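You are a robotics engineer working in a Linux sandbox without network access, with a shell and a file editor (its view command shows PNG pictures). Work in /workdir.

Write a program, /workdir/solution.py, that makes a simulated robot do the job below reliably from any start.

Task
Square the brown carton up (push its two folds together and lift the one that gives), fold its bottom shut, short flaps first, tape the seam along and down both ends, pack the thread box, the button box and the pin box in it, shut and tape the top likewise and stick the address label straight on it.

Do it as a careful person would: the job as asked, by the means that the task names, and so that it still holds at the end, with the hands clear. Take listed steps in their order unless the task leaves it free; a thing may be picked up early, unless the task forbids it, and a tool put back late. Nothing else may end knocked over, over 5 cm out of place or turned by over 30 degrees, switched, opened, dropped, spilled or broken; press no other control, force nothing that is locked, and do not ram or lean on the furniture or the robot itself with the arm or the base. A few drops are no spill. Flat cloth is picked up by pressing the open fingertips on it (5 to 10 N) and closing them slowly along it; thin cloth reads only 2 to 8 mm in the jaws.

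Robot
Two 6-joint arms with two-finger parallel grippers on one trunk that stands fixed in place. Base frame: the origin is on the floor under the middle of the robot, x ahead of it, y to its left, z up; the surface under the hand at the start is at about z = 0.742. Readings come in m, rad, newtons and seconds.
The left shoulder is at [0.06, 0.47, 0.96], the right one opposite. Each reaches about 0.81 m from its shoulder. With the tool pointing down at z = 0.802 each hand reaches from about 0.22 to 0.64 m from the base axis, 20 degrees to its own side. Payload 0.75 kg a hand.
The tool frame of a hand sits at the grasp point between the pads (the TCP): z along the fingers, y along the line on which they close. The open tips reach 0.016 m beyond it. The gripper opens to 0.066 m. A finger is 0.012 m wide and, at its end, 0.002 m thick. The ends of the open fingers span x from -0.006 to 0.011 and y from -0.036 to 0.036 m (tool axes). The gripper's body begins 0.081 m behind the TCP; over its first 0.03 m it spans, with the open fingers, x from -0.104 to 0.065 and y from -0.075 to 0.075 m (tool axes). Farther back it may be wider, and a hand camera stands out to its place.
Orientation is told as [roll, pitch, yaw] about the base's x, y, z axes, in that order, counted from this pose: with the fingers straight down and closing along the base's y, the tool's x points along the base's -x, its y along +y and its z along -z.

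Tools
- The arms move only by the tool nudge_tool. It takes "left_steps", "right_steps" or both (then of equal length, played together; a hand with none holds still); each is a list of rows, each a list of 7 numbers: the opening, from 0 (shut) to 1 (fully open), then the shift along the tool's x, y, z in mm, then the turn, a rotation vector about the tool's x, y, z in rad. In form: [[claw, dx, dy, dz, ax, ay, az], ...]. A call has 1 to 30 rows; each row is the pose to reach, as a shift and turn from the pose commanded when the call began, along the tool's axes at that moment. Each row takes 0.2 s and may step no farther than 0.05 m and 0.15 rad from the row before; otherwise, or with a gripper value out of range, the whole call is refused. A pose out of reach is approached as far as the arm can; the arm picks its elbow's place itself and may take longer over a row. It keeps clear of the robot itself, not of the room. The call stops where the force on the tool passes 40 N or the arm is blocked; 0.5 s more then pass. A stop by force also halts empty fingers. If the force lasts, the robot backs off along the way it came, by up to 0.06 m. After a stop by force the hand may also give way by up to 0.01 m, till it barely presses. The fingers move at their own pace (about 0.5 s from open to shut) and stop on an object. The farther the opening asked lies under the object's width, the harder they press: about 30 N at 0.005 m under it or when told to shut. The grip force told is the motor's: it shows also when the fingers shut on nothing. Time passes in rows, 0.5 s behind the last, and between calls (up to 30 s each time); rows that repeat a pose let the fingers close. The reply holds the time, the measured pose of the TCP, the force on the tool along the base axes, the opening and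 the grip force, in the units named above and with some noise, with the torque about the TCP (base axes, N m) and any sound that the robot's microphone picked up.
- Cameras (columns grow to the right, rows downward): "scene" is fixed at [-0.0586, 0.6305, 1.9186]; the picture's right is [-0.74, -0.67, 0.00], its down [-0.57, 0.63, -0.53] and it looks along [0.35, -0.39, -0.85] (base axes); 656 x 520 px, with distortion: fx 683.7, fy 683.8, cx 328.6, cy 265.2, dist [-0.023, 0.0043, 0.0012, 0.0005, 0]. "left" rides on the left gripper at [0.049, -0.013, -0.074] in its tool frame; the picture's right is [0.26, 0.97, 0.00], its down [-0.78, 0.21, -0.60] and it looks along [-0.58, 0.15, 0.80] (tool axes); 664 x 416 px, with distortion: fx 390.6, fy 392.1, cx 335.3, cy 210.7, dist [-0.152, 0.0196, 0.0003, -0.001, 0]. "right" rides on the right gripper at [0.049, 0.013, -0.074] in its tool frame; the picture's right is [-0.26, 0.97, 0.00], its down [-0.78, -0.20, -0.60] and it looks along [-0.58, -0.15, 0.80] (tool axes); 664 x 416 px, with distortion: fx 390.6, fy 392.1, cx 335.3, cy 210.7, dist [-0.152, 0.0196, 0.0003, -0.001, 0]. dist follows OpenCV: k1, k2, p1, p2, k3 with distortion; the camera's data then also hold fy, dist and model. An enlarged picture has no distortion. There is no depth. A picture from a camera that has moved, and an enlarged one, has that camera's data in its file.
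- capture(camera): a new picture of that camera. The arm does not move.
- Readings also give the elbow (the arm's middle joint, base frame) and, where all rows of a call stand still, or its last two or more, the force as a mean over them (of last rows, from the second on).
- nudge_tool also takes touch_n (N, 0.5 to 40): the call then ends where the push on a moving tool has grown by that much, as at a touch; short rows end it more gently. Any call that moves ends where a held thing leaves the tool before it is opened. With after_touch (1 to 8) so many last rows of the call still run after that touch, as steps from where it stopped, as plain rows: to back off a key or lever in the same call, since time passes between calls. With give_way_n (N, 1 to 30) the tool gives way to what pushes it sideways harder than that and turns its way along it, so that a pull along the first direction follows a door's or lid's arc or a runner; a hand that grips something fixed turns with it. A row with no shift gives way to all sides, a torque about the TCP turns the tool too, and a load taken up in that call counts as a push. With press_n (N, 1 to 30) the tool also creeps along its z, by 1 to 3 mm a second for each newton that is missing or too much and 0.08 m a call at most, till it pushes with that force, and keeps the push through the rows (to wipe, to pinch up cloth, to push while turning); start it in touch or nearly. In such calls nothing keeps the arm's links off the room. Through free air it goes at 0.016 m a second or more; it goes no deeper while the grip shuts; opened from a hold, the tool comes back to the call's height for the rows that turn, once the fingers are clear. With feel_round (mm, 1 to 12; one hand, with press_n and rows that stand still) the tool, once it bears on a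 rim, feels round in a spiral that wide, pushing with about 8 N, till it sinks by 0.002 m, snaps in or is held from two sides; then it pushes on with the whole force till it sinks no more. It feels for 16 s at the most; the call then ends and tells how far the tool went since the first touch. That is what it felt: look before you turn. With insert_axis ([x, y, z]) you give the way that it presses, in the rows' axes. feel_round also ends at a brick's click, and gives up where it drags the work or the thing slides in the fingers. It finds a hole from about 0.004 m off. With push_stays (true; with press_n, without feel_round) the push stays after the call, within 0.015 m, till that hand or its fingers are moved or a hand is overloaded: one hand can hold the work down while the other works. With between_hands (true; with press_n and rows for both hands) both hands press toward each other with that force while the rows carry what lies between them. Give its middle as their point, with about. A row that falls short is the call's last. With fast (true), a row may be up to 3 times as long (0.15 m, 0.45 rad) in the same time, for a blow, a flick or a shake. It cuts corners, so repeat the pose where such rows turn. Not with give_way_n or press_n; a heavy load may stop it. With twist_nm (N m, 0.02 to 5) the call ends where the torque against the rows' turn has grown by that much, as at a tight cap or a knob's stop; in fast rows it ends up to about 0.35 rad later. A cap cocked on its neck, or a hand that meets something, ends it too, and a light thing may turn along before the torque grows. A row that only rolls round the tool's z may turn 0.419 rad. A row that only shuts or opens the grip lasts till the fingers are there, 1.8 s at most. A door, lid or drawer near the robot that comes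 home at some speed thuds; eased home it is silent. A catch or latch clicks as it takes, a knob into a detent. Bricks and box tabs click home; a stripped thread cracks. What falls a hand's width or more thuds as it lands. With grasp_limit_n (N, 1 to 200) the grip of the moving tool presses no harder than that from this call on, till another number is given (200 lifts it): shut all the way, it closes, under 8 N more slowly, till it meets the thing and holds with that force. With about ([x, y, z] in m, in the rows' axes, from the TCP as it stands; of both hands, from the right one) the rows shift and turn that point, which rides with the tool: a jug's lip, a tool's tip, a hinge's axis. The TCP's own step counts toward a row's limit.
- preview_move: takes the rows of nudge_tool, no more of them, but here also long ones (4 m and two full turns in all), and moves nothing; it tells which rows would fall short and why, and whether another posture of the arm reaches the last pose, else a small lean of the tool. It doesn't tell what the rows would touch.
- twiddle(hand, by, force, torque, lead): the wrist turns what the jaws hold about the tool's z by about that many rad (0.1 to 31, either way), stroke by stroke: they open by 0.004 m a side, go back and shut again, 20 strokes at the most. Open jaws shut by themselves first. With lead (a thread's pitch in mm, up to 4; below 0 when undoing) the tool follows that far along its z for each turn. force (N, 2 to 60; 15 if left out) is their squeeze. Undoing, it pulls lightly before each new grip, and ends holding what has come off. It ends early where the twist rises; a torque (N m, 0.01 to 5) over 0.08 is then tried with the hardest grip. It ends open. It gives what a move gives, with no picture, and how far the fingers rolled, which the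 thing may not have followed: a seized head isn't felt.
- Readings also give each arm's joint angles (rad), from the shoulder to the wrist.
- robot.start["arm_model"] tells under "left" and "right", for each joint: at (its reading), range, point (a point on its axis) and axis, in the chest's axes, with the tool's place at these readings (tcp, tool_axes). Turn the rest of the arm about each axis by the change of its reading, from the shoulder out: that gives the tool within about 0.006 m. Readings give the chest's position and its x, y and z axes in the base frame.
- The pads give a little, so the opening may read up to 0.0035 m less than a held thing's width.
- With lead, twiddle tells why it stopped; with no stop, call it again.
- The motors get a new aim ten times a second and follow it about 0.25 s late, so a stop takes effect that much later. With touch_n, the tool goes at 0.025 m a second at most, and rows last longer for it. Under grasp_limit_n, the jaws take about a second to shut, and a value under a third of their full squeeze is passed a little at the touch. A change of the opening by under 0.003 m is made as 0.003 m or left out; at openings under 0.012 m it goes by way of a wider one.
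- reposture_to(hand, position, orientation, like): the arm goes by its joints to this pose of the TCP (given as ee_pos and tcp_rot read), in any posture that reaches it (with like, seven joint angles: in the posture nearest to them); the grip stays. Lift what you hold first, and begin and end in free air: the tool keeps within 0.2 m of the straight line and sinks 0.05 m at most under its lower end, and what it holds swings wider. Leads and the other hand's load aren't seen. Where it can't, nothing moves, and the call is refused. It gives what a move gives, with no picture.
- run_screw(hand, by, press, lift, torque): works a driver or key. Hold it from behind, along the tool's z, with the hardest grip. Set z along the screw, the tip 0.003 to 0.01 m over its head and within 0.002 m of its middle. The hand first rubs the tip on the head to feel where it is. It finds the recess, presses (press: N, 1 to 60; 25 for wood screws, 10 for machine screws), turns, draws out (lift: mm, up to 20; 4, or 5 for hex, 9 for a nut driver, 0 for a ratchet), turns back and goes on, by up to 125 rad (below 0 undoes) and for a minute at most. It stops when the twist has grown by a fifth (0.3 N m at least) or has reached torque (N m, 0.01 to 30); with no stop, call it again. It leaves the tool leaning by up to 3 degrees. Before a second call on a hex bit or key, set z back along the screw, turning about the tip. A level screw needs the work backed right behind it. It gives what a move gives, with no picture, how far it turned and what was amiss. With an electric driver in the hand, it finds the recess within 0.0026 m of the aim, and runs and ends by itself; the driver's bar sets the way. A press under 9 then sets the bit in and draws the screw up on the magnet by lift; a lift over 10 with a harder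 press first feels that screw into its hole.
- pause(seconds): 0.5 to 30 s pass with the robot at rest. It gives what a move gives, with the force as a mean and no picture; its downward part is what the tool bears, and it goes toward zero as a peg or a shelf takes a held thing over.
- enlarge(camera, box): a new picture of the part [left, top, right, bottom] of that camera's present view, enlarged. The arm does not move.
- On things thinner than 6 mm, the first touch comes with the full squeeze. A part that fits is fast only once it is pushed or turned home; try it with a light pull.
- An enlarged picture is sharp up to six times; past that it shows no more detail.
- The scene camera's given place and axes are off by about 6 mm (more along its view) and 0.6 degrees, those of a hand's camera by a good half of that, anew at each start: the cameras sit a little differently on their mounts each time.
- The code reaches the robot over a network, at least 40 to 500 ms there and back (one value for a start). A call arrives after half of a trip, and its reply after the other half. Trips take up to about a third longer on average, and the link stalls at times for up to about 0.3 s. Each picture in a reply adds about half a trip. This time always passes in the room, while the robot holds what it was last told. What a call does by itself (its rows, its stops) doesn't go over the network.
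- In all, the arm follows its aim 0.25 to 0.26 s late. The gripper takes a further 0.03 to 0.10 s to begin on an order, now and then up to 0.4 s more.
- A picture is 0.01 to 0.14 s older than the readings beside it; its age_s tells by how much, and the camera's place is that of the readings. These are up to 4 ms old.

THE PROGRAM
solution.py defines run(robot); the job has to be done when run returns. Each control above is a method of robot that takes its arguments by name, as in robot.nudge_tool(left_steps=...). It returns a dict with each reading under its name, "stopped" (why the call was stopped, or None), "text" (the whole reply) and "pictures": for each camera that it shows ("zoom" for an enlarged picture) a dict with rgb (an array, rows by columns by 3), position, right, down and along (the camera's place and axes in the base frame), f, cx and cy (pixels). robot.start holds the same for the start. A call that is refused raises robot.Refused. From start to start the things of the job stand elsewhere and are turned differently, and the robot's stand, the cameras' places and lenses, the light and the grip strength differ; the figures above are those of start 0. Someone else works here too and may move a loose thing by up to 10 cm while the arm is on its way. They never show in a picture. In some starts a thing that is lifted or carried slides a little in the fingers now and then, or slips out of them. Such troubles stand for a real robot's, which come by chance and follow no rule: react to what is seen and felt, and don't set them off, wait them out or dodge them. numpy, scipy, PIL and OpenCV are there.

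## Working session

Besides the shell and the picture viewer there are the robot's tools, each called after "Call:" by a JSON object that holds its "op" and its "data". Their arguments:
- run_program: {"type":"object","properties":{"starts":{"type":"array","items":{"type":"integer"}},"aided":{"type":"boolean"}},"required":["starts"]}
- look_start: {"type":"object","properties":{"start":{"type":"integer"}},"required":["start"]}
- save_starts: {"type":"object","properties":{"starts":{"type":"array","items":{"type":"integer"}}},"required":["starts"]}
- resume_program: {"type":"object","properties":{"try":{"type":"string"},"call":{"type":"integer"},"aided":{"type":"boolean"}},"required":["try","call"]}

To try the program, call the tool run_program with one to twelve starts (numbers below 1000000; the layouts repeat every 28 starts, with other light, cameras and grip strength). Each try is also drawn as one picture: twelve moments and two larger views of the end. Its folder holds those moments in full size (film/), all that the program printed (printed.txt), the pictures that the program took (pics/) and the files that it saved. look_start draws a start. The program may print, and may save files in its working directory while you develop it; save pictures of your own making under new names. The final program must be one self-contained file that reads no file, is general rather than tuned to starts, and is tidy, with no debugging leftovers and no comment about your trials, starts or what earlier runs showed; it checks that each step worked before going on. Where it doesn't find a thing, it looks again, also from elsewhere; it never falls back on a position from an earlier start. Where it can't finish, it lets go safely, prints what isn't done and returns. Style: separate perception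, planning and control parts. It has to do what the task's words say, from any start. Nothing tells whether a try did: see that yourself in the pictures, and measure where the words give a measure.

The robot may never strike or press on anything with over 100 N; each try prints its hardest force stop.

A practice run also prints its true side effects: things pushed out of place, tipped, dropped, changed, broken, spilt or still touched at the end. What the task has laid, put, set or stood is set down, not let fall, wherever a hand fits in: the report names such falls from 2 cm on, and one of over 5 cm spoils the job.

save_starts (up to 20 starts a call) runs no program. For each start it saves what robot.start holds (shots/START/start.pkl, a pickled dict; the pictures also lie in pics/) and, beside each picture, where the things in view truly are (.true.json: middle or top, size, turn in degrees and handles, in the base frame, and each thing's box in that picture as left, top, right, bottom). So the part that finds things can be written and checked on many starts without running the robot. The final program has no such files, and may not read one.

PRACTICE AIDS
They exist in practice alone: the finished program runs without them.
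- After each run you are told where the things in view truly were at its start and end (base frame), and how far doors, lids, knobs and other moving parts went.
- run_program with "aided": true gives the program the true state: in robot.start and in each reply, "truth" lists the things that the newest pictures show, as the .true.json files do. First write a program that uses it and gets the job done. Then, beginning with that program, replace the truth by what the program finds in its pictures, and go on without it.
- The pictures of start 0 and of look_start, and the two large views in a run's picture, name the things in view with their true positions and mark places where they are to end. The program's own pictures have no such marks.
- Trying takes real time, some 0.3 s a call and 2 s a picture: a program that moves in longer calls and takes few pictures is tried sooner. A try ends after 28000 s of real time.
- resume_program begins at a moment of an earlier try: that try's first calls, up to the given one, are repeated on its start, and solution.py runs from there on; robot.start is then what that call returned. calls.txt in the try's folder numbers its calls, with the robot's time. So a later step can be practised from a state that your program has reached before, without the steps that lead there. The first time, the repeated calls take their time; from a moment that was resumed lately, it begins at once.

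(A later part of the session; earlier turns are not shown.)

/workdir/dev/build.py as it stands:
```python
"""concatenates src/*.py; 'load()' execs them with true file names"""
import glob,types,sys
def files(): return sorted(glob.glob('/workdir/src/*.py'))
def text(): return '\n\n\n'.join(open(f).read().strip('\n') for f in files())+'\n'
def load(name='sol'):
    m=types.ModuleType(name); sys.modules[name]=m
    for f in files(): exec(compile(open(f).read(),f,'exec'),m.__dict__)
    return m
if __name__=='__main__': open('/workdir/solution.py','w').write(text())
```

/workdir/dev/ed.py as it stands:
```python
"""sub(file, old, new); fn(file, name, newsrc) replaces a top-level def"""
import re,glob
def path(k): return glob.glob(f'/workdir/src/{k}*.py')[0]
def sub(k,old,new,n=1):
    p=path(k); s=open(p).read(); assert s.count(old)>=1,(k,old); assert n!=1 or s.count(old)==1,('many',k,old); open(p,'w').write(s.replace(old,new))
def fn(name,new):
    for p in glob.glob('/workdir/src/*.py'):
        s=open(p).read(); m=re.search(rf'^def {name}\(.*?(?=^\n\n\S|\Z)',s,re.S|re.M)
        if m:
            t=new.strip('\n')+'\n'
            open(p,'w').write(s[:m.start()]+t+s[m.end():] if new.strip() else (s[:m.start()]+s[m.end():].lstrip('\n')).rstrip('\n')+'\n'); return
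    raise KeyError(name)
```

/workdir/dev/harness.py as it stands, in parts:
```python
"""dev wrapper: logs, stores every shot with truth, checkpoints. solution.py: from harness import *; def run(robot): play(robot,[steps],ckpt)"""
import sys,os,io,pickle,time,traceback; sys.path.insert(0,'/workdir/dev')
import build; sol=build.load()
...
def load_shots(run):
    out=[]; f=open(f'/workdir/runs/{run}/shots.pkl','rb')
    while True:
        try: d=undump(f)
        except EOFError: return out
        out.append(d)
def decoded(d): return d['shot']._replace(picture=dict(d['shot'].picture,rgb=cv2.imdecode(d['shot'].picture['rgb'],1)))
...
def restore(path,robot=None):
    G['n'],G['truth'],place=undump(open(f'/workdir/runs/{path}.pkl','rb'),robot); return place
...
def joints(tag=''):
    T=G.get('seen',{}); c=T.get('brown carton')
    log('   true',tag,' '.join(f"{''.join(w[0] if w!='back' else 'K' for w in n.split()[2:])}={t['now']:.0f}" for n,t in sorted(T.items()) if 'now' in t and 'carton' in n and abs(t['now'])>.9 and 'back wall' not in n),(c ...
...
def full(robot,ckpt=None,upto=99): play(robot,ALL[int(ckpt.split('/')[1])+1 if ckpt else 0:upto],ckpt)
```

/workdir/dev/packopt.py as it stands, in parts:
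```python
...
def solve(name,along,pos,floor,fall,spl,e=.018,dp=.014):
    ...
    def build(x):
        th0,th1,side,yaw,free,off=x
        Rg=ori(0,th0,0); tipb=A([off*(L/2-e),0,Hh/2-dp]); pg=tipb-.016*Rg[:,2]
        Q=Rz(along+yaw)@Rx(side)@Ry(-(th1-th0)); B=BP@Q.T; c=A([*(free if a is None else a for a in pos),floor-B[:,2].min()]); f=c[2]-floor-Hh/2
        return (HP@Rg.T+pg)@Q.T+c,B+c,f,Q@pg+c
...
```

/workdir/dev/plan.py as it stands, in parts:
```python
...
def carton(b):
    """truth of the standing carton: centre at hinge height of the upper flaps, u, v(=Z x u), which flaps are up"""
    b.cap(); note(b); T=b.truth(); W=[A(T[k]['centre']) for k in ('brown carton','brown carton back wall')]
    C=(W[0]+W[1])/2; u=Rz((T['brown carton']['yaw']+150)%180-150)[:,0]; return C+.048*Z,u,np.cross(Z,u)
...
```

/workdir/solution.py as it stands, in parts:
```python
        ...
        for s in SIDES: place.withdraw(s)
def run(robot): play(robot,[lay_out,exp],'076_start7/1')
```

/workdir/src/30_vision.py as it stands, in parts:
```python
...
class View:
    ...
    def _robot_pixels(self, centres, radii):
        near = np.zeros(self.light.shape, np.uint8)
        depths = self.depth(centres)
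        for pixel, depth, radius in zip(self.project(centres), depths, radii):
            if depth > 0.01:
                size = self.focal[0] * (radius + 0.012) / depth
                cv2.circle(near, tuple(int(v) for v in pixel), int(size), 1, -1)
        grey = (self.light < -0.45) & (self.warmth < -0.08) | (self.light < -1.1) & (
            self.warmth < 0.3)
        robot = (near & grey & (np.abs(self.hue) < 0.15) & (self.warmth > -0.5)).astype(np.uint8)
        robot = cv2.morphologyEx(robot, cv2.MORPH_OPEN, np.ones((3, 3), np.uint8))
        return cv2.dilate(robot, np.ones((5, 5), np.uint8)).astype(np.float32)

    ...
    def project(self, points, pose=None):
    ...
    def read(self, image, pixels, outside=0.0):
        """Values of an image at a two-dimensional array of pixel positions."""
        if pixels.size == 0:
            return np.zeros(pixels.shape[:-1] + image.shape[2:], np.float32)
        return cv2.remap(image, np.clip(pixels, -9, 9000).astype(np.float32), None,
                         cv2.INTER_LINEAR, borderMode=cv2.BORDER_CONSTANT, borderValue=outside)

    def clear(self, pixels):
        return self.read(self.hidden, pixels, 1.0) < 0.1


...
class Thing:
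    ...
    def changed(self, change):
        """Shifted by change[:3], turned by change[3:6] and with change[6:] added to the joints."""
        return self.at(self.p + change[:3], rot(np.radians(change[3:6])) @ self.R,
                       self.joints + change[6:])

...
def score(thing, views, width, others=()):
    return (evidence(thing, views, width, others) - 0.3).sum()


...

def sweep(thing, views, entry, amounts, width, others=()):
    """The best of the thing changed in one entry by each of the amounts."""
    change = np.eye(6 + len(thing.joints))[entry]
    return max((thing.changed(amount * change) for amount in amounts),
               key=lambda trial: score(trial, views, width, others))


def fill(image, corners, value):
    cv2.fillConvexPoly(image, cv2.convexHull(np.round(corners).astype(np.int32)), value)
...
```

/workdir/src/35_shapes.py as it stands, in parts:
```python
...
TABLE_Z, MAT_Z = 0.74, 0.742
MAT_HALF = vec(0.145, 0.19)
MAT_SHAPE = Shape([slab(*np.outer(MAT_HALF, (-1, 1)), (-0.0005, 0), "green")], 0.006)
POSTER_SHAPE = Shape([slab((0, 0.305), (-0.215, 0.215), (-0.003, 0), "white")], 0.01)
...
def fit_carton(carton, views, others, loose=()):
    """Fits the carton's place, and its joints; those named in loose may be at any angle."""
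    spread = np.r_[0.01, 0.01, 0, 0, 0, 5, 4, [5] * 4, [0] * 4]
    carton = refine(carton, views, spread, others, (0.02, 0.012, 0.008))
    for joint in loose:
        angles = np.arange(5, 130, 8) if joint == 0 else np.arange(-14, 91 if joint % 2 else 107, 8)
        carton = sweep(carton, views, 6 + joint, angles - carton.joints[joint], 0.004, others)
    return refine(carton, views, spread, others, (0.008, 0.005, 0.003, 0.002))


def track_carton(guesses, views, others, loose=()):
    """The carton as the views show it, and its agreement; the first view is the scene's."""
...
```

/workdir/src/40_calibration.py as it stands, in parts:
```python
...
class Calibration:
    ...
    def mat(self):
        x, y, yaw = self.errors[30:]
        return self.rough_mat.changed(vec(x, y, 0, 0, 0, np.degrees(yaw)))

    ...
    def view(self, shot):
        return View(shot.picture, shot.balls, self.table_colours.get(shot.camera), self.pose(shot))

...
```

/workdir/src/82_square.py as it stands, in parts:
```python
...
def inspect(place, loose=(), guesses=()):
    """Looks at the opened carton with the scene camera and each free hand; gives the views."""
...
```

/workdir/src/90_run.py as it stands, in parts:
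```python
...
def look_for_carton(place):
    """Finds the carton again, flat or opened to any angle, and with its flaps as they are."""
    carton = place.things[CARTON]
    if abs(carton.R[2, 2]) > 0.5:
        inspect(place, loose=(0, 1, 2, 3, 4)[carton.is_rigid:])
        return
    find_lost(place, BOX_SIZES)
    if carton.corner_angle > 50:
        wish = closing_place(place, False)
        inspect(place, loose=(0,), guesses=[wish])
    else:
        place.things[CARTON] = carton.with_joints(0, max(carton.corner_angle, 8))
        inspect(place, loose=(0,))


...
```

```bash
cd /workdir; sed -n 22,87p src/40_calibration.py; cat > /tmp/v3.py <<'EOF'
import sys; sys.path.insert(0,'/workdir/dev')
from harness import *
for run in ('076_start24','076_start8','076_start13','076_start1','076_start7','076_start16','076_start21','076_start15'):
    place=restore(f'{run}/0'); S=[d for d in load_shots(run) if d['n']<=G['n']]; o=run[4:]; mat=place.calibration.mat
    g=np.stack(np.meshgrid(np.linspace(-.14,.14,20),np.linspace(-.18,.18,26),[0.004]),-1)[:,:,0]@mat.R.T+mat.p
    for cam in ('scene','left','right'):
        A=[];B=[];C=[]
        for d in S:
            if d['shot'].camera==cam:
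                v=place.calibration.view(decoded(d)); px=v.project(g); l,w,h=(v.read(x,px) for x in (v.light,v.warmth,v.hue)); k=v.clear(px)
                A.append(np.c_[l[k&(h<.12)],w[k&(h<.12)],h[k&(h<.12)]]); B.append(np.c_[l[k&(h>.2)],w[k&(h>.2)],h[k&(h>.2)]]); C.append(v.warmth[v.hidden>.5][::50])
        o+=f" |{cam[0]} card{np.median(np.vstack(A),0).round(2)} mat{np.median(np.vstack(B),0).round(2)[1:]} r{np.median(np.concatenate(C)):.2f}"
    print(o.replace('  ',' '))
EOF
python3 /tmp/v3.py
```

```text
    HAND_SPREAD = np.r_[0.003, 0.003, 0.005, [0.005] * 3, 0.008, 0.008, 0.008, 0.03, 0.03, 0.06]
    SPREAD = np.r_[HAND_SPREAD, HAND_SPREAD, 0.006, 0.006, 0.01, [0.01] * 3, 0.03, 0.03, 0.03]
    FIRST = {LEFT: 0, RIGHT: 12, "scene": 24}

    def __init__(self, mat):
        self.rough_mat = mat
        self.errors = np.zeros(len(self.SPREAD))
        self.table_colours = {}

    @property
    def mat(self):
        x, y, yaw = self.errors[30:]
        return self.rough_mat.changed(vec(x, y, 0, 0, 0, np.degrees(yaw)))

    def offsets(self, side):
        return self.errors[self.FIRST[side] + 6:][:6].copy()

    def pose(self, shot):
        position, axes = camera_pose(shot.picture)
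        mount = self.errors[self.FIRST[shot.camera]:][:6]
        pose = position + axes @ mount[:3], axes @ rot(mount[3:])
        if shot.camera == "scene":
            return pose
        return corrected(shot.camera, shot.q, self.offsets(shot.camera), pose)

    def view(self, shot):
        return View(shot.picture, shot.balls, self.table_colours.get(shot.camera), self.pose(shot))

    def fit(self, shots):
        """Fits all errors to the mat's edges in the shots; returns the shots that bear it out."""
        views = [self.view(shot) for shot in shots]
        for camera in self.FIRST:
            colours = [v.table_colour for v, s in zip(views, shots) if s.camera == camera]
            self.table_colours[camera] = np.median(colours, 0)
        views = [self.view(shot) for shot in shots]
        seen = [refine(self.mat, [view], (0.03, 0.03, 0.01, 2, 2, 5),
                       reaches=(0.05, 0.03, 0.015, 0.008, 0.004)) for view in views]
        for reach, slack in ((0.004, 3.0), (0.006, 1.5), (0.003, 0.7)):
            outlines = [Outline(mat, view) for mat, view in zip(seen, views)]
            misses = self._solve(shots, outlines, reach, slack)
            seen = [self.mat] * len(shots)
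            for shot, view in zip(shots, views):
                view.position, view.axes = self.pose(shot)
        return [shot for shot, miss in zip(shots, misses) if (np.abs(miss) < 1.2).sum() >= 40]

    def _solve(self, shots, outlines, reach, slack):
        edges = []
        for outline in outlines:
            found, weight = outline.matches(reach)
            keep = weight > 0.4
            edges.append((outline.index[keep], found[keep], outline.normals[keep]))

        def misses(x):
            self.errors = x * self.SPREAD
            mat = self.mat
            return [dot(outline.view.project(mat.edge_points(index), self.pose(shot)) - found, n)
                    for shot, outline, (index, found, n) in zip(shots, outlines, edges)]

        x = self.errors / self.SPREAD
        for scale in (4 * slack, slack):
            start = np.concatenate(misses(x))
            slopes = np.array([np.concatenate(misses(x + 0.01 * e)) - start
                               for e in np.eye(len(x))]).T / 0.01
            x = x + robust_step(start / scale, slopes / scale, 0.1, x, rounds=25)
        return misses(x)
start24 |s card[-0.31 0.36 -0. ] mat[-0.41 0.39] r-0.08 |l card[-0.16 0.15 -0.05] mat[-0.59 0.32] r-0.26 |r card[-0.19 0.26 0.04] mat[-0.5  0.41] r-0.14
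start8 |s card[-0.43 0.37 -0. ] mat[-0.39 0.37] r-0.12 |l card[-0.28 0.35 0.01] mat[-0.41 0.38] r-0.07 |r card[-0.27 0.35 0.01] mat[-0.41 0.38] r-0.05
start13 |s card[-0.31 0.37 -0. ] mat[-0.4  0.38] r-0.10 |l card[-0.26 0.38 -0.01] mat[-0.34 0.34] r0.01 |r card[-0.15 0.26 0.02] mat[-0.47 0.39] r-0.11
start1 |s card[-0.33 0.52 -0.03] mat[-0.2  0.32] r0.06 |l card[-0.29 0.47 -0.02] mat[-0.24 0.33] r0.07 |r card[-0.25 0.38 -0.01] mat[-0.34 0.35] r-0.03
start7 |s card[-0.36 0.39 -0.01] mat[-0.37 0.37] r-0.09 |l card[-0.25 0.4  0.01] mat[-0.32 0.37] r0.03 |r card[-0.16 0.21 0.01] mat[-0.53 0.38] r-0.16
start16 |s card[-0.38 0.42 -0. ] mat[-0.31 0.36] r-0.07 |l card[-0.29 0.36 -0.01] mat[-0.37 0.35] r-0.09 |r card[-0.29 0.37 -0.01] mat[-0.37 0.37] r-0.07
start21 |s card[-0.3  0.35 -0.01] mat[-0.41 0.38] r-0.11 |l card[-0.28 0.3  0.02] mat[-0.45 0.4 ] r-0.10 |r card[-0.29 0.35 -0.01] mat[-0.41 0.37] r-0.07
start15 |s card[-0.34 0.37 -0.01] mat[-0.36 0.35] r-0.11 |l card[-0.28 0.37 -0.01] mat[-0.35 0.34] r-0.04 |r card[-0.27 0.39 -0.03] mat[-0.32 0.32] r-0.01
```

```bash
cd /workdir; cat > /tmp/e5.py <<'EOF'
import sys; sys.path.insert(0,'/workdir/dev')
from ed import *
sub('40','''    def fit(self, shots):
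        """Fits all errors to the mat's edges in the shots; returns the shots that bear it out."""
        views = [self.view(shot) for shot in shots]
        for camera in self.FIRST:
            colours = [v.table_colour for v, s in zip(views, shots) if s.camera == camera]
            self.table_colours[camera] = np.median(colours, 0)
''','''    def balance_colours(self, shots):
        """Takes the table's colour for each camera such that the mat gets its proper tint."""
        for camera in self.FIRST:
            own = [shot for shot in shots if shot.camera == camera]
            self.table_colours[camera] = np.median([self.view(s).table_colour for s in own], 0)
            tints = np.vstack([np.c_[view.warmth[view.hue > 0.2], view.hue[view.hue > 0.2]]
                               for view in map(self.view, own)])
            if len(tints):
                self.table_colours[camera] += np.linalg.solve(
                    [(1, 0, -1), (-0.58, 1, -0.42), (1, 1, 1)],
                    np.r_[np.median(tints, 0) - MAT_TINT, 0])

    def fit(self, shots):
        """Fits all errors to the mat's edges in the shots; returns the shots that bear it out."""
        self.balance_colours(shots)
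''')
sub('35','MAT_HALF = vec(0.145, 0.19)\n','MAT_HALF, MAT_TINT = vec(0.145, 0.19), vec(-0.385, 0.37)\n')
sub('30','''(self.light < -1.1) & (
            self.warmth < 0.3)''','''(self.light < -1.1) & (
            self.warmth < 0.15)''')
EOF
python3 /tmp/e5.py; cat > dev/flaptest.py <<'EOF'
"""replays carton tracking on logged shots: python3 dev/flaptest.py RUN.."""
import sys,re; sys.path.insert(0,'/workdir/dev')
from harness import *
def true_flaps(T,side):
    return [T.get(f'brown carton {side} {n} flap',{}).get('now',np.nan) for n in ('front','right','back','left')]
def cases(run):
    place=restore(run+'/0'); n0=G['n']; S=load_shots(run); place.calibration.balance_colours([decoded(d) for d in S if d['n']<=n0]); out=[]
    for i,d in enumerate(S):
        c=d['things'].get(CARTON)
        if c is None or c.R[2,2]<.9 or d['shot'].camera!='scene' or i<2: continue
        if [x['shot'].camera for x in S[i-2:i]]==['left','right'] and S[i-1]['n']-S[i-2]['n']>1 and c.joints[1:5].max()>30:
            out.append((d['n'],c,[place.calibration.view(decoded(x)) for x in (d,S[i-2],S[i-1])],[t for k,t in d['things'].items() if k!=CARTON],d['truth']))
    return out
if __name__=='__main__':
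  for run in sys.argv[1:]:
    for n,c,views,others,T in cases(run):
        tr=[f"{k.split()[-2][0]}{t['now']:.0f}" for k,t in sorted(T.items()) if 'flap' in k and abs(t.get('now',0))>9 and ('top' in k)==c.is_rigid]
        t0=time.time(); a,f=track_carton([c],views,others,(1,2,3,4))
        print(run,n,'was',c.joints[1:5].round(),'fit',a.joints[:5].round(),round(f,2),'true',*tr,f'{time.time()-t0:.1f}s')
EOF
python3 dev/flaptest.py 076_start24 076_start8 076_start13 074_start0 076_start1 076_start16 076_start21 | sed 's/  */ /g; s/\. / /g'
```

```text
076_start24 154 was [-2 85 2 85.] fit [90 -1 85 1 86.] 0.85 true b87 b88 0.6s
076_start24 170 was [-3 85 1 85.] fit [90 -2 85 1 87.] 0.83 true b88 b88 0.5s
076_start24 186 was [-4 85 2 85.] fit [91 -3 86 1 87.] 0.84 true b88 b88 0.7s
076_start24 202 was [-5 85 2 85.] fit [91 -2 86 1 87.] 0.85 true b88 b88 0.7s
076_start24 218 was [-4 85 1 85.] fit [90 -3 85 1 87.] 0.84 true b87 b88 0.7s
076_start24 232 was [-5 85 2 85.] fit [89 -3 85 1 86.] 0.83 true b87 b88 0.7s
076_start8 172 was [-0 85 -1 85.] fit [89 -1 85 -1 87.] 0.81 true b87 b88 0.7s
076_start8 188 was [52 85 52 87.] fit [ 90 52 102 52 107.] 0.81 true b52 b52 b87 b88 0.7s
076_start13 348 was [-0 85 1 85.] fit [90 -0 84 1 86.] 0.83 true b87 b87 0.8s
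076_start13 364 was [52 84 52 86.] fit [91 52 85 51 83.] 0.81 true b53 b52 b88 b88 0.7s
076_start13 424 was [90 90 90 90.] fit [ 91 88 106 91 105.] 0.79 true b90 0.7s
076_start13 611 was [-0 24 2 54.] fit [89 -0 27 1 52.] 0.81 true t56 t26 0.7s
076_start13 627 was [-0 85 1 85.] fit [90 -2 80 0 53.] 0.82 true t56 t83 2.7s
076_start13 643 was [-2 85 -0 85.] fit [90 -1 80 -0 82.] 0.84 true t85 t83 0.7s
076_start13 659 was [52 80 52 82.] fit [90 49 81 50 81.] 0.9 true t52 t53 t87 t87 0.7s
076_start13 721 was [90 90 90 90.] fit [ 90 87 106 87 106.] 0.82 true 0.7s
074_start0 242 was [-0 85 2 85.] fit [92 1 83 -1 85.] 0.71 true b87 b87 0.8s
074_start0 258 was [52 84 52 85.] fit [90 67 29 50 80.] 0.72 true b53 b53 b87 b87 0.8s
074_start0 320 was [90 90 90 90.] fit [ 89 92 105 90 106.] 0.77 true b90 b90 0.8s
074_start0 453 was [ 1 85 2 85.] fit [90 1 80 2 81.] 0.77 true t84 t83 0.7s
074_start0 469 was [52 80 52 80.] fit [ 90 49 34 50 102.] 0.82 true t52 t52 t87 t87 0.6s
074_start0 530 was [90 90 90 90.] fit [ 89 92 105 90 106.] 0.88 true t90 0.5s
```

```bash
cd /workdir; cat > /tmp/e6.py <<'EOF'
import sys; sys.path.insert(0,'/workdir/dev')
from ed import *
fn('sweep','''
def sweep(thing, views, entry, amounts, width, others=()):
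    """The thing changed in one entry by the best of the amounts, if that is clearly better."""
    change = np.eye(6 + len(thing.joints))[entry]
    trials = [thing.changed(amount * change) for amount in amounts]
    return max([thing] + trials,
               key=lambda trial: score(trial, views, width, others) + 4 * (trial is thing))
''')
sub('35','''np.arange(-14, 91 if joint % 2 else 107, 8)''','''np.arange(-14, 91, 8)''')
sub('90','''        inspect(place, loose=(0, 1, 2, 3, 4)[carton.is_rigid:])
''','''        covered = carton.joints[list(LONG_FLAPS)].min() > 30
        inspect(place, loose=(0,) * (not carton.is_rigid) + LONG_FLAPS + SHORT_FLAPS * (not covered))
''')
sub('90','carton.joints[list(LONG_FLAPS)].min() > 30','bool(carton.joints[list(LONG_FLAPS)].min() > 30)')
EOF
python3 /tmp/e6.py; python3 dev/flaptest.py 076_start8 076_start13 074_start0 | sed 's/  */ /g; s/\. / /g' | cut -c1-110; cat > solution.py <<'EOF'
import sys; sys.path.insert(0,'/workdir/dev')
from harness import *
def run(robot): full(robot)
EOF
cat > dev/names.py <<'EOF'
"""undefined global names in src"""
import sys,dis,builtins,types; sys.path.insert(0,'/workdir/dev')
import build
m=build.load(); src=build.text(); code=compile(src,'x','exec'); used=set()
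def walk(c):
    for i in dis.get_instructions(c):
        if i.opname in('LOAD_GLOBAL','LOAD_NAME'):
            used.add(i.argval)
            if i.opname=='LOAD_GLOBAL' and not hasattr(m,i.argval) and not hasattr(builtins,i.argval): print('UNDEFINED',i.argval,c.co_name)
    for k in c.co_consts:
        if isinstance(k,types.CodeType): walk(k)
walk(code); print('unused',[k for k in vars(m) if k not in used and not k.startswith('__')])
EOF
python3 dev/names.py
```

```text
076_start8 172 was [-0 85 -1 85.] fit [90 -1 85 -1 87.] 0.81 true b87 b88 0.8s
076_start8 188 was [52 85 52 87.] fit [90 52 84 52 86.] 0.82 true b52 b52 b87 b88 0.6s
076_start13 348 was [-0 85 1 85.] fit [90 -0 84 1 86.] 0.83 true b87 b87 0.8s
076_start13 364 was [52 84 52 86.] fit [91 52 85 53 86.] 0.83 true b53 b52 b88 b88 0.7s
076_start13 424 was [90 90 90 90.] fit [91 89 90 92 90.] 0.79 true b90 0.7s
076_start13 611 was [-0 24 2 54.] fit [89 -0 27 1 52.] 0.81 true t56 t26 0.7s
076_start13 627 was [-0 85 1 85.] fit [90 -2 80 0 53.] 0.83 true t56 t83 2.7s
076_start13 643 was [-2 85 -0 85.] fit [90 -1 80 -0 82.] 0.84 true t85 t83 0.7s
076_start13 659 was [52 80 52 82.] fit [90 52 80 53 80.] 0.92 true t52 t53 t87 t87 0.6s
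076_start13 721 was [90 90 90 90.] fit [90 87 90 87 90.] 0.83 true 0.6s
074_start0 242 was [-0 85 2 85.] fit [92 1 83 -1 85.] 0.71 true b87 b87 0.8s
074_start0 258 was [52 84 52 85.] fit [90 50 29 50 86.] 0.71 true b53 b53 b87 b87 0.7s
074_start0 320 was [90 90 90 90.] fit [89 91 89 90 90.] 0.74 true b90 b90 0.8s
074_start0 453 was [ 1 85 2 85.] fit [90 1 80 2 82.] 0.77 true t84 t83 0.8s
074_start0 469 was [52 80 52 80.] fit [90 49 34 52 79.] 0.82 true t52 t52 t87 t87 0.8s
074_start0 530 was [90 90 90 90.] fit [89 92 90 90 90.] 0.87 true t90 0.6s
unused ['least_squares', 'slope', 'NEUTRAL', 'run']
```

Call:
{"op": "run_program", "data": {"starts": [7,8,13,15,21,24,1,16], "aided": true}}

```text
start 7: the program ran to its end; ended at 237 s after 108 calls; force stops 0; side effects: none; picture: runs/079_start7/film.png
truly, at the start (base frame, m): brown carton middle [0.465, 0.108, 0.744], turned -94.0 degrees; thread box middle [0.414, 0.337, 0.757], turned 65.0 degrees; brown carton inside top [0.423, 0.111, 0.815], turned -94.0 degrees; button box middle [0.624, 0.407, 0.756], turned 104.0 degrees; pin box middle [0.518, 0.317, 0.753], turned -51.0 degrees; address label middle [0.455, -0.252, 0.815], turned -69.0 degrees; brown carton back bottom flap middle [0.372, -0.026, 0.753], turned to 0.0 degrees (shut 90.0, open 0.0); brown carton back wall middle [0.456, -0.031, 0.753], turned to 178.0 degrees (shut 90.0, open 0.0); brown carton front bottom flap middle [0.381, 0.114, 0.744], turned to 0.0 degrees (shut 90.0, open 0.0); brown carton left bottom flap middle [0.387, 0.144, 0.75], turned to 0.0 degrees (shut 90.0, open 0.0); brown carton back top flap middle [0.54, -0.037, 0.753], turned to 0.0 degrees (shut 90.0, open 0.0); brown carton left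 wall middle [0.467, 0.138, 0.75], turned to 2.0 degrees (shut 90.0, open 0.0); brown carton front top flap middle [0.549, 0.103, 0.744], turned to 0.0 degrees (shut 90.0, open 0.0); brown carton left top flap middle [0.547, 0.133, 0.75], turned to 0.0 degrees (shut 90.0, open 0.0); label feeder middle [0.486, -0.24, 0.777], turned -69.0 degrees
truly, at the end (base frame, m): brown carton middle [0.462, 0.222, 0.744], turned -89.0 degrees; thread box middle [0.419, 0.536, 0.757], turned 6.0 degrees; brown carton inside top [0.42, 0.222, 0.815], turned -89.0 degrees; button box middle [0.624, 0.407, 0.756], turned 104.0 degrees; pin box middle [0.569, 0.537, 0.753], turned -21.0 degrees; address label middle [0.455, -0.252, 0.815], turned -69.0 degrees; brown carton left bottom flap middle [0.381, 0.252, 0.75], turned to 0.0 degrees (shut 90.0, open 0.0); brown carton front bottom flap middle [0.378, 0.222, 0.744], turned to 0.0 degrees (shut 90.0, open 0.0); label feeder middle [0.486, -0.24, 0.777], turned -69.0 degrees; brown carton left wall middle [0.461, 0.253, 0.75], turned to 2.0 degrees (shut 90.0, open 0.0); brown carton left top flap middle [0.541, 0.253, 0.75], turned to 0.0 degrees (shut 90.0, open 0.0); brown carton front top flap middle [0.546, 0.223, 0.744], turned to 0.0 degrees (shut 90.0, open 0.0)
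truly, parts that move: brown carton back bottom flap turns from 90 (shut) to 0 (open) degrees: 0 at the start, 0 to 0 on the way, 0 at the end; brown carton back wall turns from 90 (shut) to 0 (open) degrees: 178 at the start, 178 to 178 on the way, 178 at the end; brown carton front bottom flap turns from 90 (shut) to 0 (open) degrees: 0 at the start, 0 to 0 on the way, 0 at the end; brown carton left bottom flap turns from 90 (shut) to 0 (open) degrees: 0 at the start, 0 to 0 on the way, 0 at the end; brown carton back top flap turns from 90 (shut) to 0 (open) degrees: 0 at the start, 0 to 0 on the way, 0 at the end; brown carton left wall turns from 90 (shut) to 0 (open) degrees: 2 at the start, 2 to 2 on the way, 2 at the end; brown carton front top flap turns from 90 (shut) to 0 (open) degrees: 0 at the start, 0 to 0 on the way, 0 at the end; brown carton left top flap turns from 90 (shut) to 0 (open) degrees: 0 at the start, 0 to 0 on the way, 0 at the end

start 8: the program ran to its end; ended at 237 s after 120 calls; force stops 0; side effects: none; picture: runs/079_start8/film.png
truly, at the start (base frame, m): brown carton middle [0.499, 0.094, 0.744], turned -96.0 degrees; thread box middle [0.404, 0.344, 0.757], turned 79.0 degrees; brown carton inside top [0.457, 0.098, 0.815], turned -96.0 degrees; button box middle [0.617, 0.381, 0.756], turned 168.0 degrees; pin box middle [0.558, 0.3, 0.753], turned -179.0 degrees; address label middle [0.406, -0.274, 0.815], turned -83.0 degrees; brown carton back bottom flap middle [0.401, -0.036, 0.753], turned to 0.0 degrees (shut 90.0, open 0.0); brown carton back wall middle [0.484, -0.045, 0.753], turned to 178.0 degrees (shut 90.0, open 0.0); brown carton left bottom flap middle [0.422, 0.132, 0.75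], turned to 0.0 degrees (shut 90.0, open 0.0); brown carton front bottom flap middle [0.415, 0.103, 0.744], turned to 0.0 degrees (shut 90.0, open 0.0); label feeder middle [0.439, -0.27, 0.777], turned -83.0 degrees; brown carton left wall middle [0.502, 0.124, 0.75], turned to 2.0 degrees (shut 90.0, open 0.0); brown carton back top flap middle [0.567, -0.054, 0.753], turned to 0.0 degrees (shut 90.0, open 0.0); brown carton left top flap middle [0.581, 0.115, 0.75], turned to 0.0 degrees (shut 90.0, open 0.0)
truly, at the end (base frame, m): brown carton middle [0.463, 0.18, 0.744], turned -90.0 degrees; thread box middle [0.421, 0.51, 0.757], turned 19.0 degrees; brown carton inside top [0.42, 0.18, 0.815], turned -90.0 degrees; button box middle [0.617, 0.381, 0.756], turned 168.0 degrees; pin box middle [0.573, 0.484, 0.753], turned -178.0 degrees; address label middle [0.406, -0.274, 0.815], turned -83.0 degrees; label feeder middle [0.439, -0.27, 0.777], turned -83.0 degrees
truly, parts that move: brown carton back bottom flap turns from 90 (shut) to 0 (open) degrees: 0 at the start, 0 to 0 on the way, 0 at the end; brown carton back wall turns from 90 (shut) to 0 (open) degrees: 178 at the start, 178 to 178 on the way, 178 at the end; brown carton left bottom flap turns from 90 (shut) to 0 (open) degrees: 0 at the start, 0 to 0 on the way, 0 at the end; brown carton front bottom flap turns from 90 (shut) to 0 (open) degrees: 0 at the start, 0 to 0 on the way, 0 at the end; brown carton left wall turns from 90 (shut) to 0 (open) degrees: 2 at the start, 2 to 2 on the way, 2 at the end; brown carton back top flap turns from 90 (shut) to 0 (open) degrees: 0 at the start, 0 to 0 on the way, 0 at the end; brown carton left top flap turns from 90 (shut) to 0 (open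) degrees: 0 at the start, 0 to 0 on the way, 0 at the end; brown carton front top flap turns from 90 (shut) to 0 (open) degrees: 0 at the start, 0 to 0 on the way, 0 at the end

start 13: the program ran to its end; ended at 399 s after 156 calls; force stops 0; side effects: none; picture: runs/079_start13/film.png
truly, at the start (base frame, m): brown carton middle [0.397, 0.148, 0.744], turned 2.0 degrees; thread box middle [0.38, 0.367, 0.757], turned -45.0 degrees; brown carton inside top [0.398, 0.106, 0.815], turned 2.0 degrees; button box middle [0.61, 0.355, 0.756], turned -111.0 degrees; pin box middle [0.405, 0.516, 0.753], turned 100.0 degrees; address label middle [0.338, -0.191, 0.815], turned -117.0 degrees; brown carton left bottom flap middle [0.369, 0.067, 0.75], turned to 0.0 degrees (shut 90.0, open 0.0); brown carton front bottom flap middle [0.399, 0.064, 0.744], turned to 0.0 degrees (shut 90.0, open 0.0); brown carton left wall middle [0.367, 0.147, 0.75], turned to 2.0 degrees (shut 90.0, open 0.0); label feeder middle [0.368, -0.206, 0.777], turned -117.0 degrees; brown carton left top flap middle [0.364, 0.227, 0.75], turned to 0.0 degrees (shut 90.0, open 0.0); brown carton front top flap middle [0.394, 0.232, 0.744], turned to 0.0 degrees (shut 90.0, open 0.0); brown carton back top flap middle [0.534, 0.236, 0.753], turned to 0.0 degrees (shut 90.0, open 0.0); brown carton back bottom flap middle [0.539, 0.068, 0.753], turned to 0.0 degrees (shut 90.0, open 0.0); brown carton back wall middle [0.536, 0.152, 0.753], turned to 178.0 degrees (shut 90.0, open 0.0); brown carton right bottom flap middle [0.569, 0.073, 0.746], turned to -0.0 degrees (shut 90.0, open 0.0)
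truly, at the end (base frame, m): brown carton middle [0.461, 0.219, 0.744], turned -88.0 degrees; thread box middle [0.32, 0.381, 0.757], turned 15.0 degrees; brown carton inside top [0.418, 0.218, 0.815], turned -88.0 degrees; button box middle [0.596, 0.387, 0.756], turned -171.0 degrees; pin box middle [0.405, 0.516, 0.753], turned 100.0 degrees; address label middle [0.338, -0.191, 0.815], turned -117.0 degrees; brown carton left bottom flap middle [0.38, 0.247, 0.751], turned to -1.2 degrees (shut 90.0, open 0.0); label feeder middle [0.368, -0.206, 0.777], turned -117.0 degrees; brown carton front bottom flap middle [0.377, 0.216, 0.744], turned to 0.0 degrees (shut 90.0, open 0.0); brown carton left wall middle [0.46, 0.249, 0.75], turned to 2.0 degrees (shut 90.0, open 0.0); blue tape gun middle [0.546, -0.3, 0.769], turned 94.0 degrees; brown carton left top flap middle [0.54, 0.251, 0.75], turned to 0.0 degrees (shut 90.0, open 0.0); brown carton front top flap middle [0.544, 0.221, 0.744], turned to 0.0 degrees (shut 90.0, open 0.0)
truly, parts that move: brown carton left bottom flap turns from 90 (shut) to 0 (open) degrees: 0 at the start, -1.2 to 0 on the way, -1.2 at the end; brown carton front bottom flap turns from 90 (shut) to 0 (open) degrees: 0 at the start, -0.1 to 0 on the way, 0 at the end; brown carton left wall turns from 90 (shut) to 0 (open) degrees: 2 at the start, 2 to 2 on the way, 2 at the end; brown carton left top flap turns from 90 (shut) to 0 (open) degrees: 0 at the start, 0 to 0 on the way, 0 at the end; brown carton front top flap turns from 90 (shut) to 0 (open) degrees: 0 at the start, 0 to 0 on the way, 0 at the end; brown carton back top flap turns from 90 (shut) to 0 (open) degrees: 0 at the start, 0 to 0 on the way, 0 at the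 end; brown carton back bottom flap turns from 90 (shut) to 0 (open) degrees: 0 at the start, 0 to 0.6 on the way, 0.4 at the end; brown carton back wall turns from 90 (shut) to 0 (open) degrees: 178 at the start, 178 to 178 on the way, 178 at the end

start 15: the program ran to its end; ended at 236 s after 114 calls; force stops 0; side effects: none; picture: runs/079_start15/film.png
truly, at the start (base frame, m): brown carton middle [0.463, 0.07, 0.744], turned -90.0 degrees; thread box middle [0.415, 0.301, 0.757], turned -29.0 degrees; brown carton inside top [0.421, 0.07, 0.815], turned -90.0 degrees; button box middle [0.637, 0.262, 0.756], turned -46.0 degrees; pin box middle [0.379, 0.451, 0.753], turned -121.0 degrees; address label middle [0.354, -0.325, 0.815], turned -98.0 degrees; brown carton back bottom flap middle [0.378, -0.07, 0.753], turned to 0.0 degrees (shut 90.0, open 0.0); brown carton left bottom flap middle [0.383, 0.1, 0.75], turned to 0.0 degrees (shut 90.0, open 0.0); brown carton front bottom flap middle [0.379, 0.07, 0.744], turned to 0.0 degrees (shut 90.0, open 0.0); brown carton back wall middle [0.462, -0.07, 0.753], turned to 178.0 degrees (shut 90.0, open 0.0); brown carton left wall middle [0.463, 0.1, 0.75], turned to 2.0 degrees (shut 90.0, open 0.0); brown carton left top flap middle [0.543, 0.099, 0.75], turned to 0.0 degrees (shut 90.0, open 0.0); brown carton back top flap middle [0.546, -0.071, 0.753], turned to 0.0 degrees (shut 90.0, open 0.0); brown carton front top flap middle [0.547, 0.069, 0.744], turned to 0.0 degrees (shut 90.0, open 0.0); label feeder middle [0.386, -0.329, 0.777], turned -98.0 degrees
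truly, at the end (base frame, m): brown carton middle [0.46, 0.113, 0.744], turned -89.0 degrees; thread box middle [0.574, 0.377, 0.757], turned 2.0 degrees; brown carton inside top [0.418, 0.113, 0.815], turned -89.0 degrees; button box middle [0.637, 0.262, 0.756], turned -46.0 degrees; pin box middle [0.379, 0.451, 0.753], turned -121.0 degrees; address label middle [0.354, -0.325, 0.815], turned -98.0 degrees; label feeder middle [0.386, -0.329, 0.777], turned -98.0 degrees; blue tape gun middle [0.583, -0.398, 0.769], turned 109.0 degrees
truly, parts that move: brown carton back bottom flap turns from 90 (shut) to 0 (open) degrees: 0 at the start, 0 to 0 on the way, 0 at the end; brown carton left bottom flap turns from 90 (shut) to 0 (open) degrees: 0 at the start, 0 to 0 on the way, 0 at the end; brown carton front bottom flap turns from 90 (shut) to 0 (open) degrees: 0 at the start, 0 to 0 on the way, 0 at the end; brown carton back wall turns from 90 (shut) to 0 (open) degrees: 178 at the start, 178 to 178 on the way, 178 at the end; brown carton left wall turns from 90 (shut) to 0 (open) degrees: 2 at the start, 2 to 2 on the way, 2 at the end; brown carton left top flap turns from 90 (shut) to 0 (open) degrees: 0 at the start, 0 to 0 on the way, 0 at the end; brown carton back top flap turns from 90 (shut) to 0 (open) degrees: 0 at the start, 0 to 0 on the way, 0 at the end; brown carton front top flap turns from 90 (shut) to 0 (open) degrees: 0 at the start, 0 to 0 on the way, 0 at the end

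start 21: the program ran to its end; ended at 304 s after 145 calls; force stops 0; side effects: none; picture: runs/079_start21/film.png
truly, at the start (base frame, m): brown carton middle [0.461, 0.106, 0.744], turned -89.0 degrees; thread box middle [0.598, 0.343, 0.757], turned 9.0 degrees; brown carton inside top [0.419, 0.105, 0.815], turned -89.0 degrees; button box middle [0.494, 0.413, 0.756], turned -100.0 degrees; pin box middle [0.425, 0.315, 0.753], turned -156.0 degrees; address label middle [0.408, -0.269, 0.815], turned -75.0 degrees; brown carton back bottom flap middle [0.38, -0.036, 0.753], turned to 0.0 degrees (shut 90.0, open 0.0); brown carton right bottom flap middle [0.385, -0.066, 0.746], turned to -0.0 degrees (shut 90.0, open 0.0); brown carton left bottom flap middle [0.381, 0.134, 0.75], turned to 0.0 degrees (shut 90.0, open 0.0); brown carton front bottom flap middle [0.377, 0.104, 0.744], turned to 0.0 degrees (shut 90.0, open 0.0); brown carton left wall middle [0.46, 0.136, 0.75], turned to 2.0 degrees (shut 90.0, open 0.0); brown carton back wall middle [0.464, -0.034, 0.753], turned to 178.0 degrees (shut 90.0, open 0.0); brown carton right wall middle [0.465, -0.065, 0.746], turned to 2.0 degrees (shut 90.0, open 0.0); brown carton left top flap middle [0.54, 0.137, 0.75], turned to 0.0 degrees (shut 90.0, open 0.0); brown carton front top flap middle [0.545, 0.107, 0.744], turned to 0.0 degrees (shut 90.0, open 0.0); brown carton back top flap middle [0.548, -0.032, 0.753], turned to 0.0 degrees (shut 90.0, open 0.0)
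truly, at the end (base frame, m): brown carton middle [0.467, 0.21, 0.744], turned -90.0 degrees; thread box middle [0.601, 0.375, 0.757], turned 9.0 degrees; brown carton inside top [0.425, 0.21, 0.815], turned -90.0 degrees; button box middle [0.43, 0.526, 0.756], turned -158.0 degrees; pin box middle [0.555, 0.477, 0.753], turned 174.0 degrees; address label middle [0.408, -0.269, 0.815], turned -75.0 degrees; label feeder middle [0.44, -0.261, 0.777], turned -75.0 degrees; brown carton left bottom flap middle [0.387, 0.24, 0.75], turned to 0.0 degrees (shut 90.0, open 0.0); brown carton front bottom flap middle [0.383, 0.21, 0.744], turned to 0.0 degrees (shut 90.0, open 0.0); brown carton left wall middle [0.467, 0.24, 0.75], turned to 2.0 degrees (shut 90.0, open 0.0); brown carton left top flap middle [0.547, 0.24, 0.75], turned to 0.0 degrees (shut 90.0, open 0.0); brown carton front top flap middle [0.551, 0.21, 0.744], turned to 0.0 degrees (shut 90.0, open 0.0); blue tape gun middle [0.641, -0.331, 0.769], turned 105.0 degrees
truly, parts that move: brown carton back bottom flap turns from 90 (shut) to 0 (open) degrees: 0 at the start, 0 to 0 on the way, 0 at the end; brown carton right bottom flap turns from 90 (shut) to 0 (open) degrees: -0 at the start, -0 to -0 on the way, -0 at the end; brown carton left bottom flap turns from 90 (shut) to 0 (open) degrees: 0 at the start, 0 to 0 on the way, 0 at the end; brown carton front bottom flap turns from 90 (shut) to 0 (open) degrees: 0 at the start, 0 to 0 on the way, 0 at the end; brown carton left wall turns from 90 (shut) to 0 (open) degrees: 2 at the start, 2 to 2 on the way, 2 at the end; brown carton back wall turns from 90 (shut) to 0 (open) degrees: 178 at the start, 178 to 178 on the way, 178 at the end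; brown carton right wall turns from 90 (shut) to 0 (open) degrees: 2 at the start, 2 to 2 on the way, 2 at the end; brown carton left top flap turns from 90 (shut) to 0 (open) degrees: 0 at the start, 0 to 0 on the way, 0 at the end

start 24: the program ran to its end; ended at 264 s after 112 calls; force stops 0; side effects: none; picture: runs/079_start24/film.png
truly, at the start (base frame, m): brown carton middle [0.467, 0.08, 0.744], turned -95.0 degrees; thread box middle [0.459, 0.338, 0.757], turned -37.0 degrees; brown carton inside top [0.425, 0.083, 0.815], turned -95.0 degrees; button box middle [0.512, 0.441, 0.756], turned -15.0 degrees; pin box middle [0.678, 0.293, 0.753], turned 172.0 degrees; address label middle [0.414, -0.248, 0.815], turned -86.0 degrees; brown carton back bottom flap middle [0.372, -0.053, 0.753], turned to 0.0 degrees (shut 90.0, open 0.0); brown carton right bottom flap middle [0.374, -0.083, 0.746], turned to -0.0 degrees (shut 90.0, open 0.0); brown carton front bottom flap middle [0.383, 0.086, 0.744], turned to 0.0 degrees (shut 90.0, open 0.0); brown carton left bottom flap middle [0.39, 0.116, 0.75], turned to 0.0 degrees (shut 90.0, open 0.0); brown carton back wall middle [0.456, -0.06, 0.753], turned to 178.0 degrees (shut 90.0, open 0.0); brown carton right wall middle [0.453, -0.09, 0.746], turned to 2.0 degrees (shut 90.0, open 0.0); brown carton left wall middle [0.469, 0.11, 0.75], turned to 2.0 degrees (shut 90.0, open 0.0); brown carton back top flap middle [0.539, -0.067, 0.753], turned to 0.0 degrees (shut 90.0, open 0.0); label feeder middle [0.447, -0.245, 0.777], turned -86.0 degrees; brown carton right top flap middle [0.533, -0.096, 0.746], turned to -0.0 degrees (shut 90.0, open 0.0)
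truly, at the end (base frame, m): brown carton middle [0.469, 0.209, 0.744], turned -89.0 degrees; thread box middle [0.42, 0.527, 0.757], turned -7.0 degrees; brown carton inside top [0.427, 0.208, 0.815], turned -89.0 degrees; button box middle [0.55, 0.436, 0.756], turned -15.0 degrees; pin box middle [0.678, 0.293, 0.753], turned 172.0 degrees; address label middle [0.414, -0.248, 0.815], turned -86.0 degrees; brown carton left bottom flap middle [0.388, 0.237, 0.75], turned to 0.0 degrees (shut 90.0, open 0.0); label feeder middle [0.447, -0.245, 0.777], turned -86.0 degrees; brown carton front bottom flap middle [0.385, 0.207, 0.744], turned to 0.0 degrees (shut 90.0, open 0.0); brown carton left wall middle [0.468, 0.239, 0.75], turned to 2.0 degrees (shut 90.0, open 0.0); brown carton left top flap middle [0.548, 0.241, 0.75], turned to 0.0 degrees (shut 90.0, open 0.0); brown carton front top flap middle [0.553, 0.211, 0.744], turned to 0.0 degrees (shut 90.0, open 0.0); blue tape gun middle [0.658, -0.343, 0.769], turned 93.0 degrees
truly, parts that move: brown carton back bottom flap turns from 90 (shut) to 0 (open) degrees: 0 at the start, 0 to 0 on the way, 0 at the end; brown carton right bottom flap turns from 90 (shut) to 0 (open) degrees: -0 at the start, -0 to -0 on the way, -0 at the end; brown carton front bottom flap turns from 90 (shut) to 0 (open) degrees: 0 at the start, 0 to 0 on the way, 0 at the end; brown carton left bottom flap turns from 90 (shut) to 0 (open) degrees: 0 at the start, 0 to 0 on the way, 0 at the end; brown carton back wall turns from 90 (shut) to 0 (open) degrees: 178 at the start, 178 to 178 on the way, 178 at the end; brown carton right wall turns from 90 (shut) to 0 (open) degrees: 2 at the start, 2 to 2 on the way, 2 at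 the end; brown carton left wall turns from 90 (shut) to 0 (open) degrees: 2 at the start, 2 to 2 on the way, 2 at the end; brown carton back top flap turns from 90 (shut) to 0 (open) degrees: 0 at the start, 0 to 0 on the way, 0 at the end

start 1: the program ran to its end; ended at 270 s after 110 calls; force stops 0; side effects: none; picture: runs/079_start1/film.png
truly, at the start (base frame, m): brown carton middle [0.384, 0.123, 0.744], turned -104.0 degrees; thread box middle [0.326, 0.539, 0.757], turned 128.0 degrees; brown carton inside top [0.343, 0.133, 0.815], turned -104.0 degrees; button box middle [0.416, 0.38, 0.756], turned -155.0 degrees; pin box middle [0.549, 0.357, 0.753], turned -104.0 degrees; address label middle [0.345, -0.204, 0.815], turned -103.0 degrees; brown carton back bottom flap middle [0.27, 0.007, 0.753], turned to 0.0 degrees (shut 90.0, open 0.0); brown carton back wall middle [0.351, -0.013, 0.753], turned to 178.0 degrees (shut 90.0, open 0.0); brown carton front bottom flap middle [0.303, 0.143, 0.744], turned to 0.0 degrees (shut 90.0, open 0.0); brown carton left bottom flap middle [0.314, 0.171, 0.75], turned to 0.0 degrees (shut 90.0, open 0.0); brown carton left wall middle [0.391, 0.152, 0.75], turned to 2.0 degrees (shut 90.0, open 0.0); brown carton back top flap middle [0.433, -0.033, 0.753], turned to 0.0 degrees (shut 90.0, open 0.0); brown carton front top flap middle [0.466, 0.103, 0.744], turned to 0.0 degrees (shut 90.0, open 0.0); brown carton left top flap middle [0.469, 0.133, 0.75], turned to 0.0 degrees (shut 90.0, open 0.0); label feeder middle [0.377, -0.211, 0.777], turned -103.0 degrees; blue tape gun middle [0.557, -0.272, 0.769], turned 83.0 degrees
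truly, at the end (base frame, m): brown carton middle [0.44, 0.234, 0.744], turned -91.0 degrees; thread box middle [0.326, 0.539, 0.757], turned 128.0 degrees; brown carton inside top [0.398, 0.234, 0.815], turned -91.0 degrees; button box middle [0.324, 0.401, 0.756], turned 174.0 degrees; pin box middle [0.549, 0.403, 0.753], turned -164.0 degrees; address label middle [0.345, -0.204, 0.815], turned -103.0 degrees; label feeder middle [0.377, -0.211, 0.777], turned -103.0 degrees; brown carton left bottom flap middle [0.36, 0.265, 0.75], turned to 0.0 degrees (shut 90.0, open 0.0); brown carton left wall middle [0.44, 0.264, 0.75], turned to 2.0 degrees (shut 90.0, open 0.0); brown carton left top flap middle [0.52, 0.262, 0.75], turned to 0.0 degrees (shut 90.0, open 0.0); brown carton front bottom flap middle [0.356, 0.235, 0.744], turned to 0.0 degrees (shut 90.0, open 0.0); blue tape gun middle [0.557, -0.272, 0.769], turned 83.0 degrees; brown carton front top flap middle [0.524, 0.232, 0.744], turned to 0.0 degrees (shut 90.0, open 0.0)
truly, parts that move: brown carton back bottom flap turns from 90 (shut) to 0 (open) degrees: 0 at the start, 0 to 0 on the way, 0 at the end; brown carton back wall turns from 90 (shut) to 0 (open) degrees: 178 at the start, 178 to 178 on the way, 178 at the end; brown carton front bottom flap turns from 90 (shut) to 0 (open) degrees: 0 at the start, 0 to 0 on the way, 0 at the end; brown carton left bottom flap turns from 90 (shut) to 0 (open) degrees: 0 at the start, 0 to 0 on the way, 0 at the end; brown carton left wall turns from 90 (shut) to 0 (open) degrees: 2 at the start, 2 to 2 on the way, 2 at the end; brown carton back top flap turns from 90 (shut) to 0 (open) degrees: 0 at the start, 0 to 0 on the way, 0 at the end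; brown carton front top flap turns from 90 (shut) to 0 (open) degrees: 0 at the start, 0 to 0 on the way, 0 at the end; brown carton left top flap turns from 90 (shut) to 0 (open) degrees: 0 at the start, 0 to 0 on the way, 0 at the end

start 16: the program ran to its end; ended at 270 s after 121 calls; force stops 0; side effects: none; picture: runs/079_start16/film.png
truly, at the start (base frame, m): brown carton middle [0.432, 0.172, 0.744], turned -93.0 degrees; thread box middle [0.305, 0.376, 0.757], turned 69.0 degrees; brown carton inside top [0.39, 0.174, 0.815], turned -93.0 degrees; button box middle [0.297, 0.492, 0.756], turned -89.0 degrees; pin box middle [0.434, 0.391, 0.753], turned -114.0 degrees; address label middle [0.347, -0.192, 0.815], turned -96.0 degrees; brown carton back bottom flap middle [0.342, 0.036, 0.753], turned to 0.0 degrees (shut 90.0, open 0.0); brown carton back wall middle [0.425, 0.033, 0.753], turned to 178.0 degrees (shut 90.0, open 0.0); brown carton front bottom flap middle [0.348, 0.176, 0.744], turned to 0.0 degrees (shut 90.0, open 0.0); brown carton left bottom flap middle [0.353, 0.206, 0.75], turned to 0.0 degrees (shut 90.0, open 0.0); brown carton left wall middle [0.433, 0.202, 0.75], turned to 2.0 degrees (shut 90.0, open 0.0); brown carton back top flap middle [0.509, 0.029, 0.753], turned to 0.0 degrees (shut 90.0, open 0.0); label feeder middle [0.379, -0.195, 0.777], turned -96.0 degrees; brown carton front top flap middle [0.515, 0.168, 0.744], turned to 0.0 degrees (shut 90.0, open 0.0); brown carton left top flap middle [0.513, 0.199, 0.75], turned to 0.0 degrees (shut 90.0, open 0.0)
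truly, at the end (base frame, m): brown carton middle [0.422, 0.253, 0.744], turned -90.0 degrees; thread box middle [0.329, 0.627, 0.757], turned 9.0 degrees; brown carton inside top [0.38, 0.252, 0.815], turned -90.0 degrees; button box middle [0.297, 0.492, 0.756], turned -88.0 degrees; pin box middle [0.5, 0.528, 0.753], turned -174.0 degrees; address label middle [0.347, -0.192, 0.815], turned -96.0 degrees; brown carton left wall middle [0.422, 0.283, 0.75], turned to 2.0 degrees (shut 90.0, open 0.0); label feeder middle [0.379, -0.195, 0.777], turned -96.0 degrees; brown carton left bottom flap middle [0.342, 0.282, 0.75], turned to 0.0 degrees (shut 90.0, open 0.0); brown carton left top flap middle [0.502, 0.284, 0.75], turned to 0.0 degrees (shut 90.0, open 0.0); brown carton front bottom flap middle [0.338, 0.252, 0.744], turned to 0.0 degrees (shut 90.0, open 0.0); brown carton front top flap middle [0.506, 0.253, 0.744], turned to 0.0 degrees (shut 90.0, open 0.0); blue tape gun middle [0.59, -0.295, 0.769], turned 92.0 degrees; carton leaflet middle [0.694, 0.244, 0.873], turned -86.0 degrees
truly, parts that move: brown carton back bottom flap turns from 90 (shut) to 0 (open) degrees: 0 at the start, 0 to 0 on the way, 0 at the end; brown carton back wall turns from 90 (shut) to 0 (open) degrees: 178 at the start, 178 to 178 on the way, 178 at the end; brown carton front bottom flap turns from 90 (shut) to 0 (open) degrees: 0 at the start, 0 to 0 on the way, 0 at the end; brown carton left bottom flap turns from 90 (shut) to 0 (open) degrees: 0 at the start, 0 to 0 on the way, 0 at the end; brown carton left wall turns from 90 (shut) to 0 (open) degrees: 2 at the start, 2 to 2 on the way, 2 at the end; brown carton back top flap turns from 90 (shut) to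 0 (open) degrees: 0 at the start, 0 to 0 on the way, 0 at the end; brown carton front top flap turns from 90 (shut) to 0 (open) degrees: 0 at the start, 0 to 0 on the way, 0 at the end; brown carton left top flap turns from 90 (shut) to 0 (open) degrees: 0 at the start, 0 to 0 on the way, 0 at the end
```

```bash
cd /workdir; tail -8 runs/079_start7/log.txt | cut -c1-200; for d in runs/079_*; do tail -2 $d/log.txt | cut -c1-150 | head -1; done
```

```text
  File "/workdir/src/90_run.py", line 52, in step
    square_up(place, dict(zip(SIDES, next(rises))))
    ~~~~~~~~~^^^^^^^^^^^^^^^^^^^^^^^^^^^^^^^^^^^^^^
  File "/workdir/src/82_square.py", line 173, in square_up
    stages = [stage for stage in OPENING[flat:] + OVERFOLDING if stage[0] > carton.corner_angle]
                                 ~~~~~~~^^^^^^^
TypeError: slice indices must be integers or None or have an __index__ method

TypeError: slice indices must be integers or None or have an __index__ method
TypeError: slice indices must be integers or None or have an __index__ method
TypeError: slice indices must be integers or None or have an __index__ method
TypeError: slice indices must be integers or None or have an __index__ method
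TypeError: slice indices must be integers or None or have an __index__ method
TypeError: slice indices must be integers or None or have an __index__ method
TypeError: slice indices must be integers or None or have an __index__ method
TypeError: slice indices must be integers or None or have an __index__ method
```

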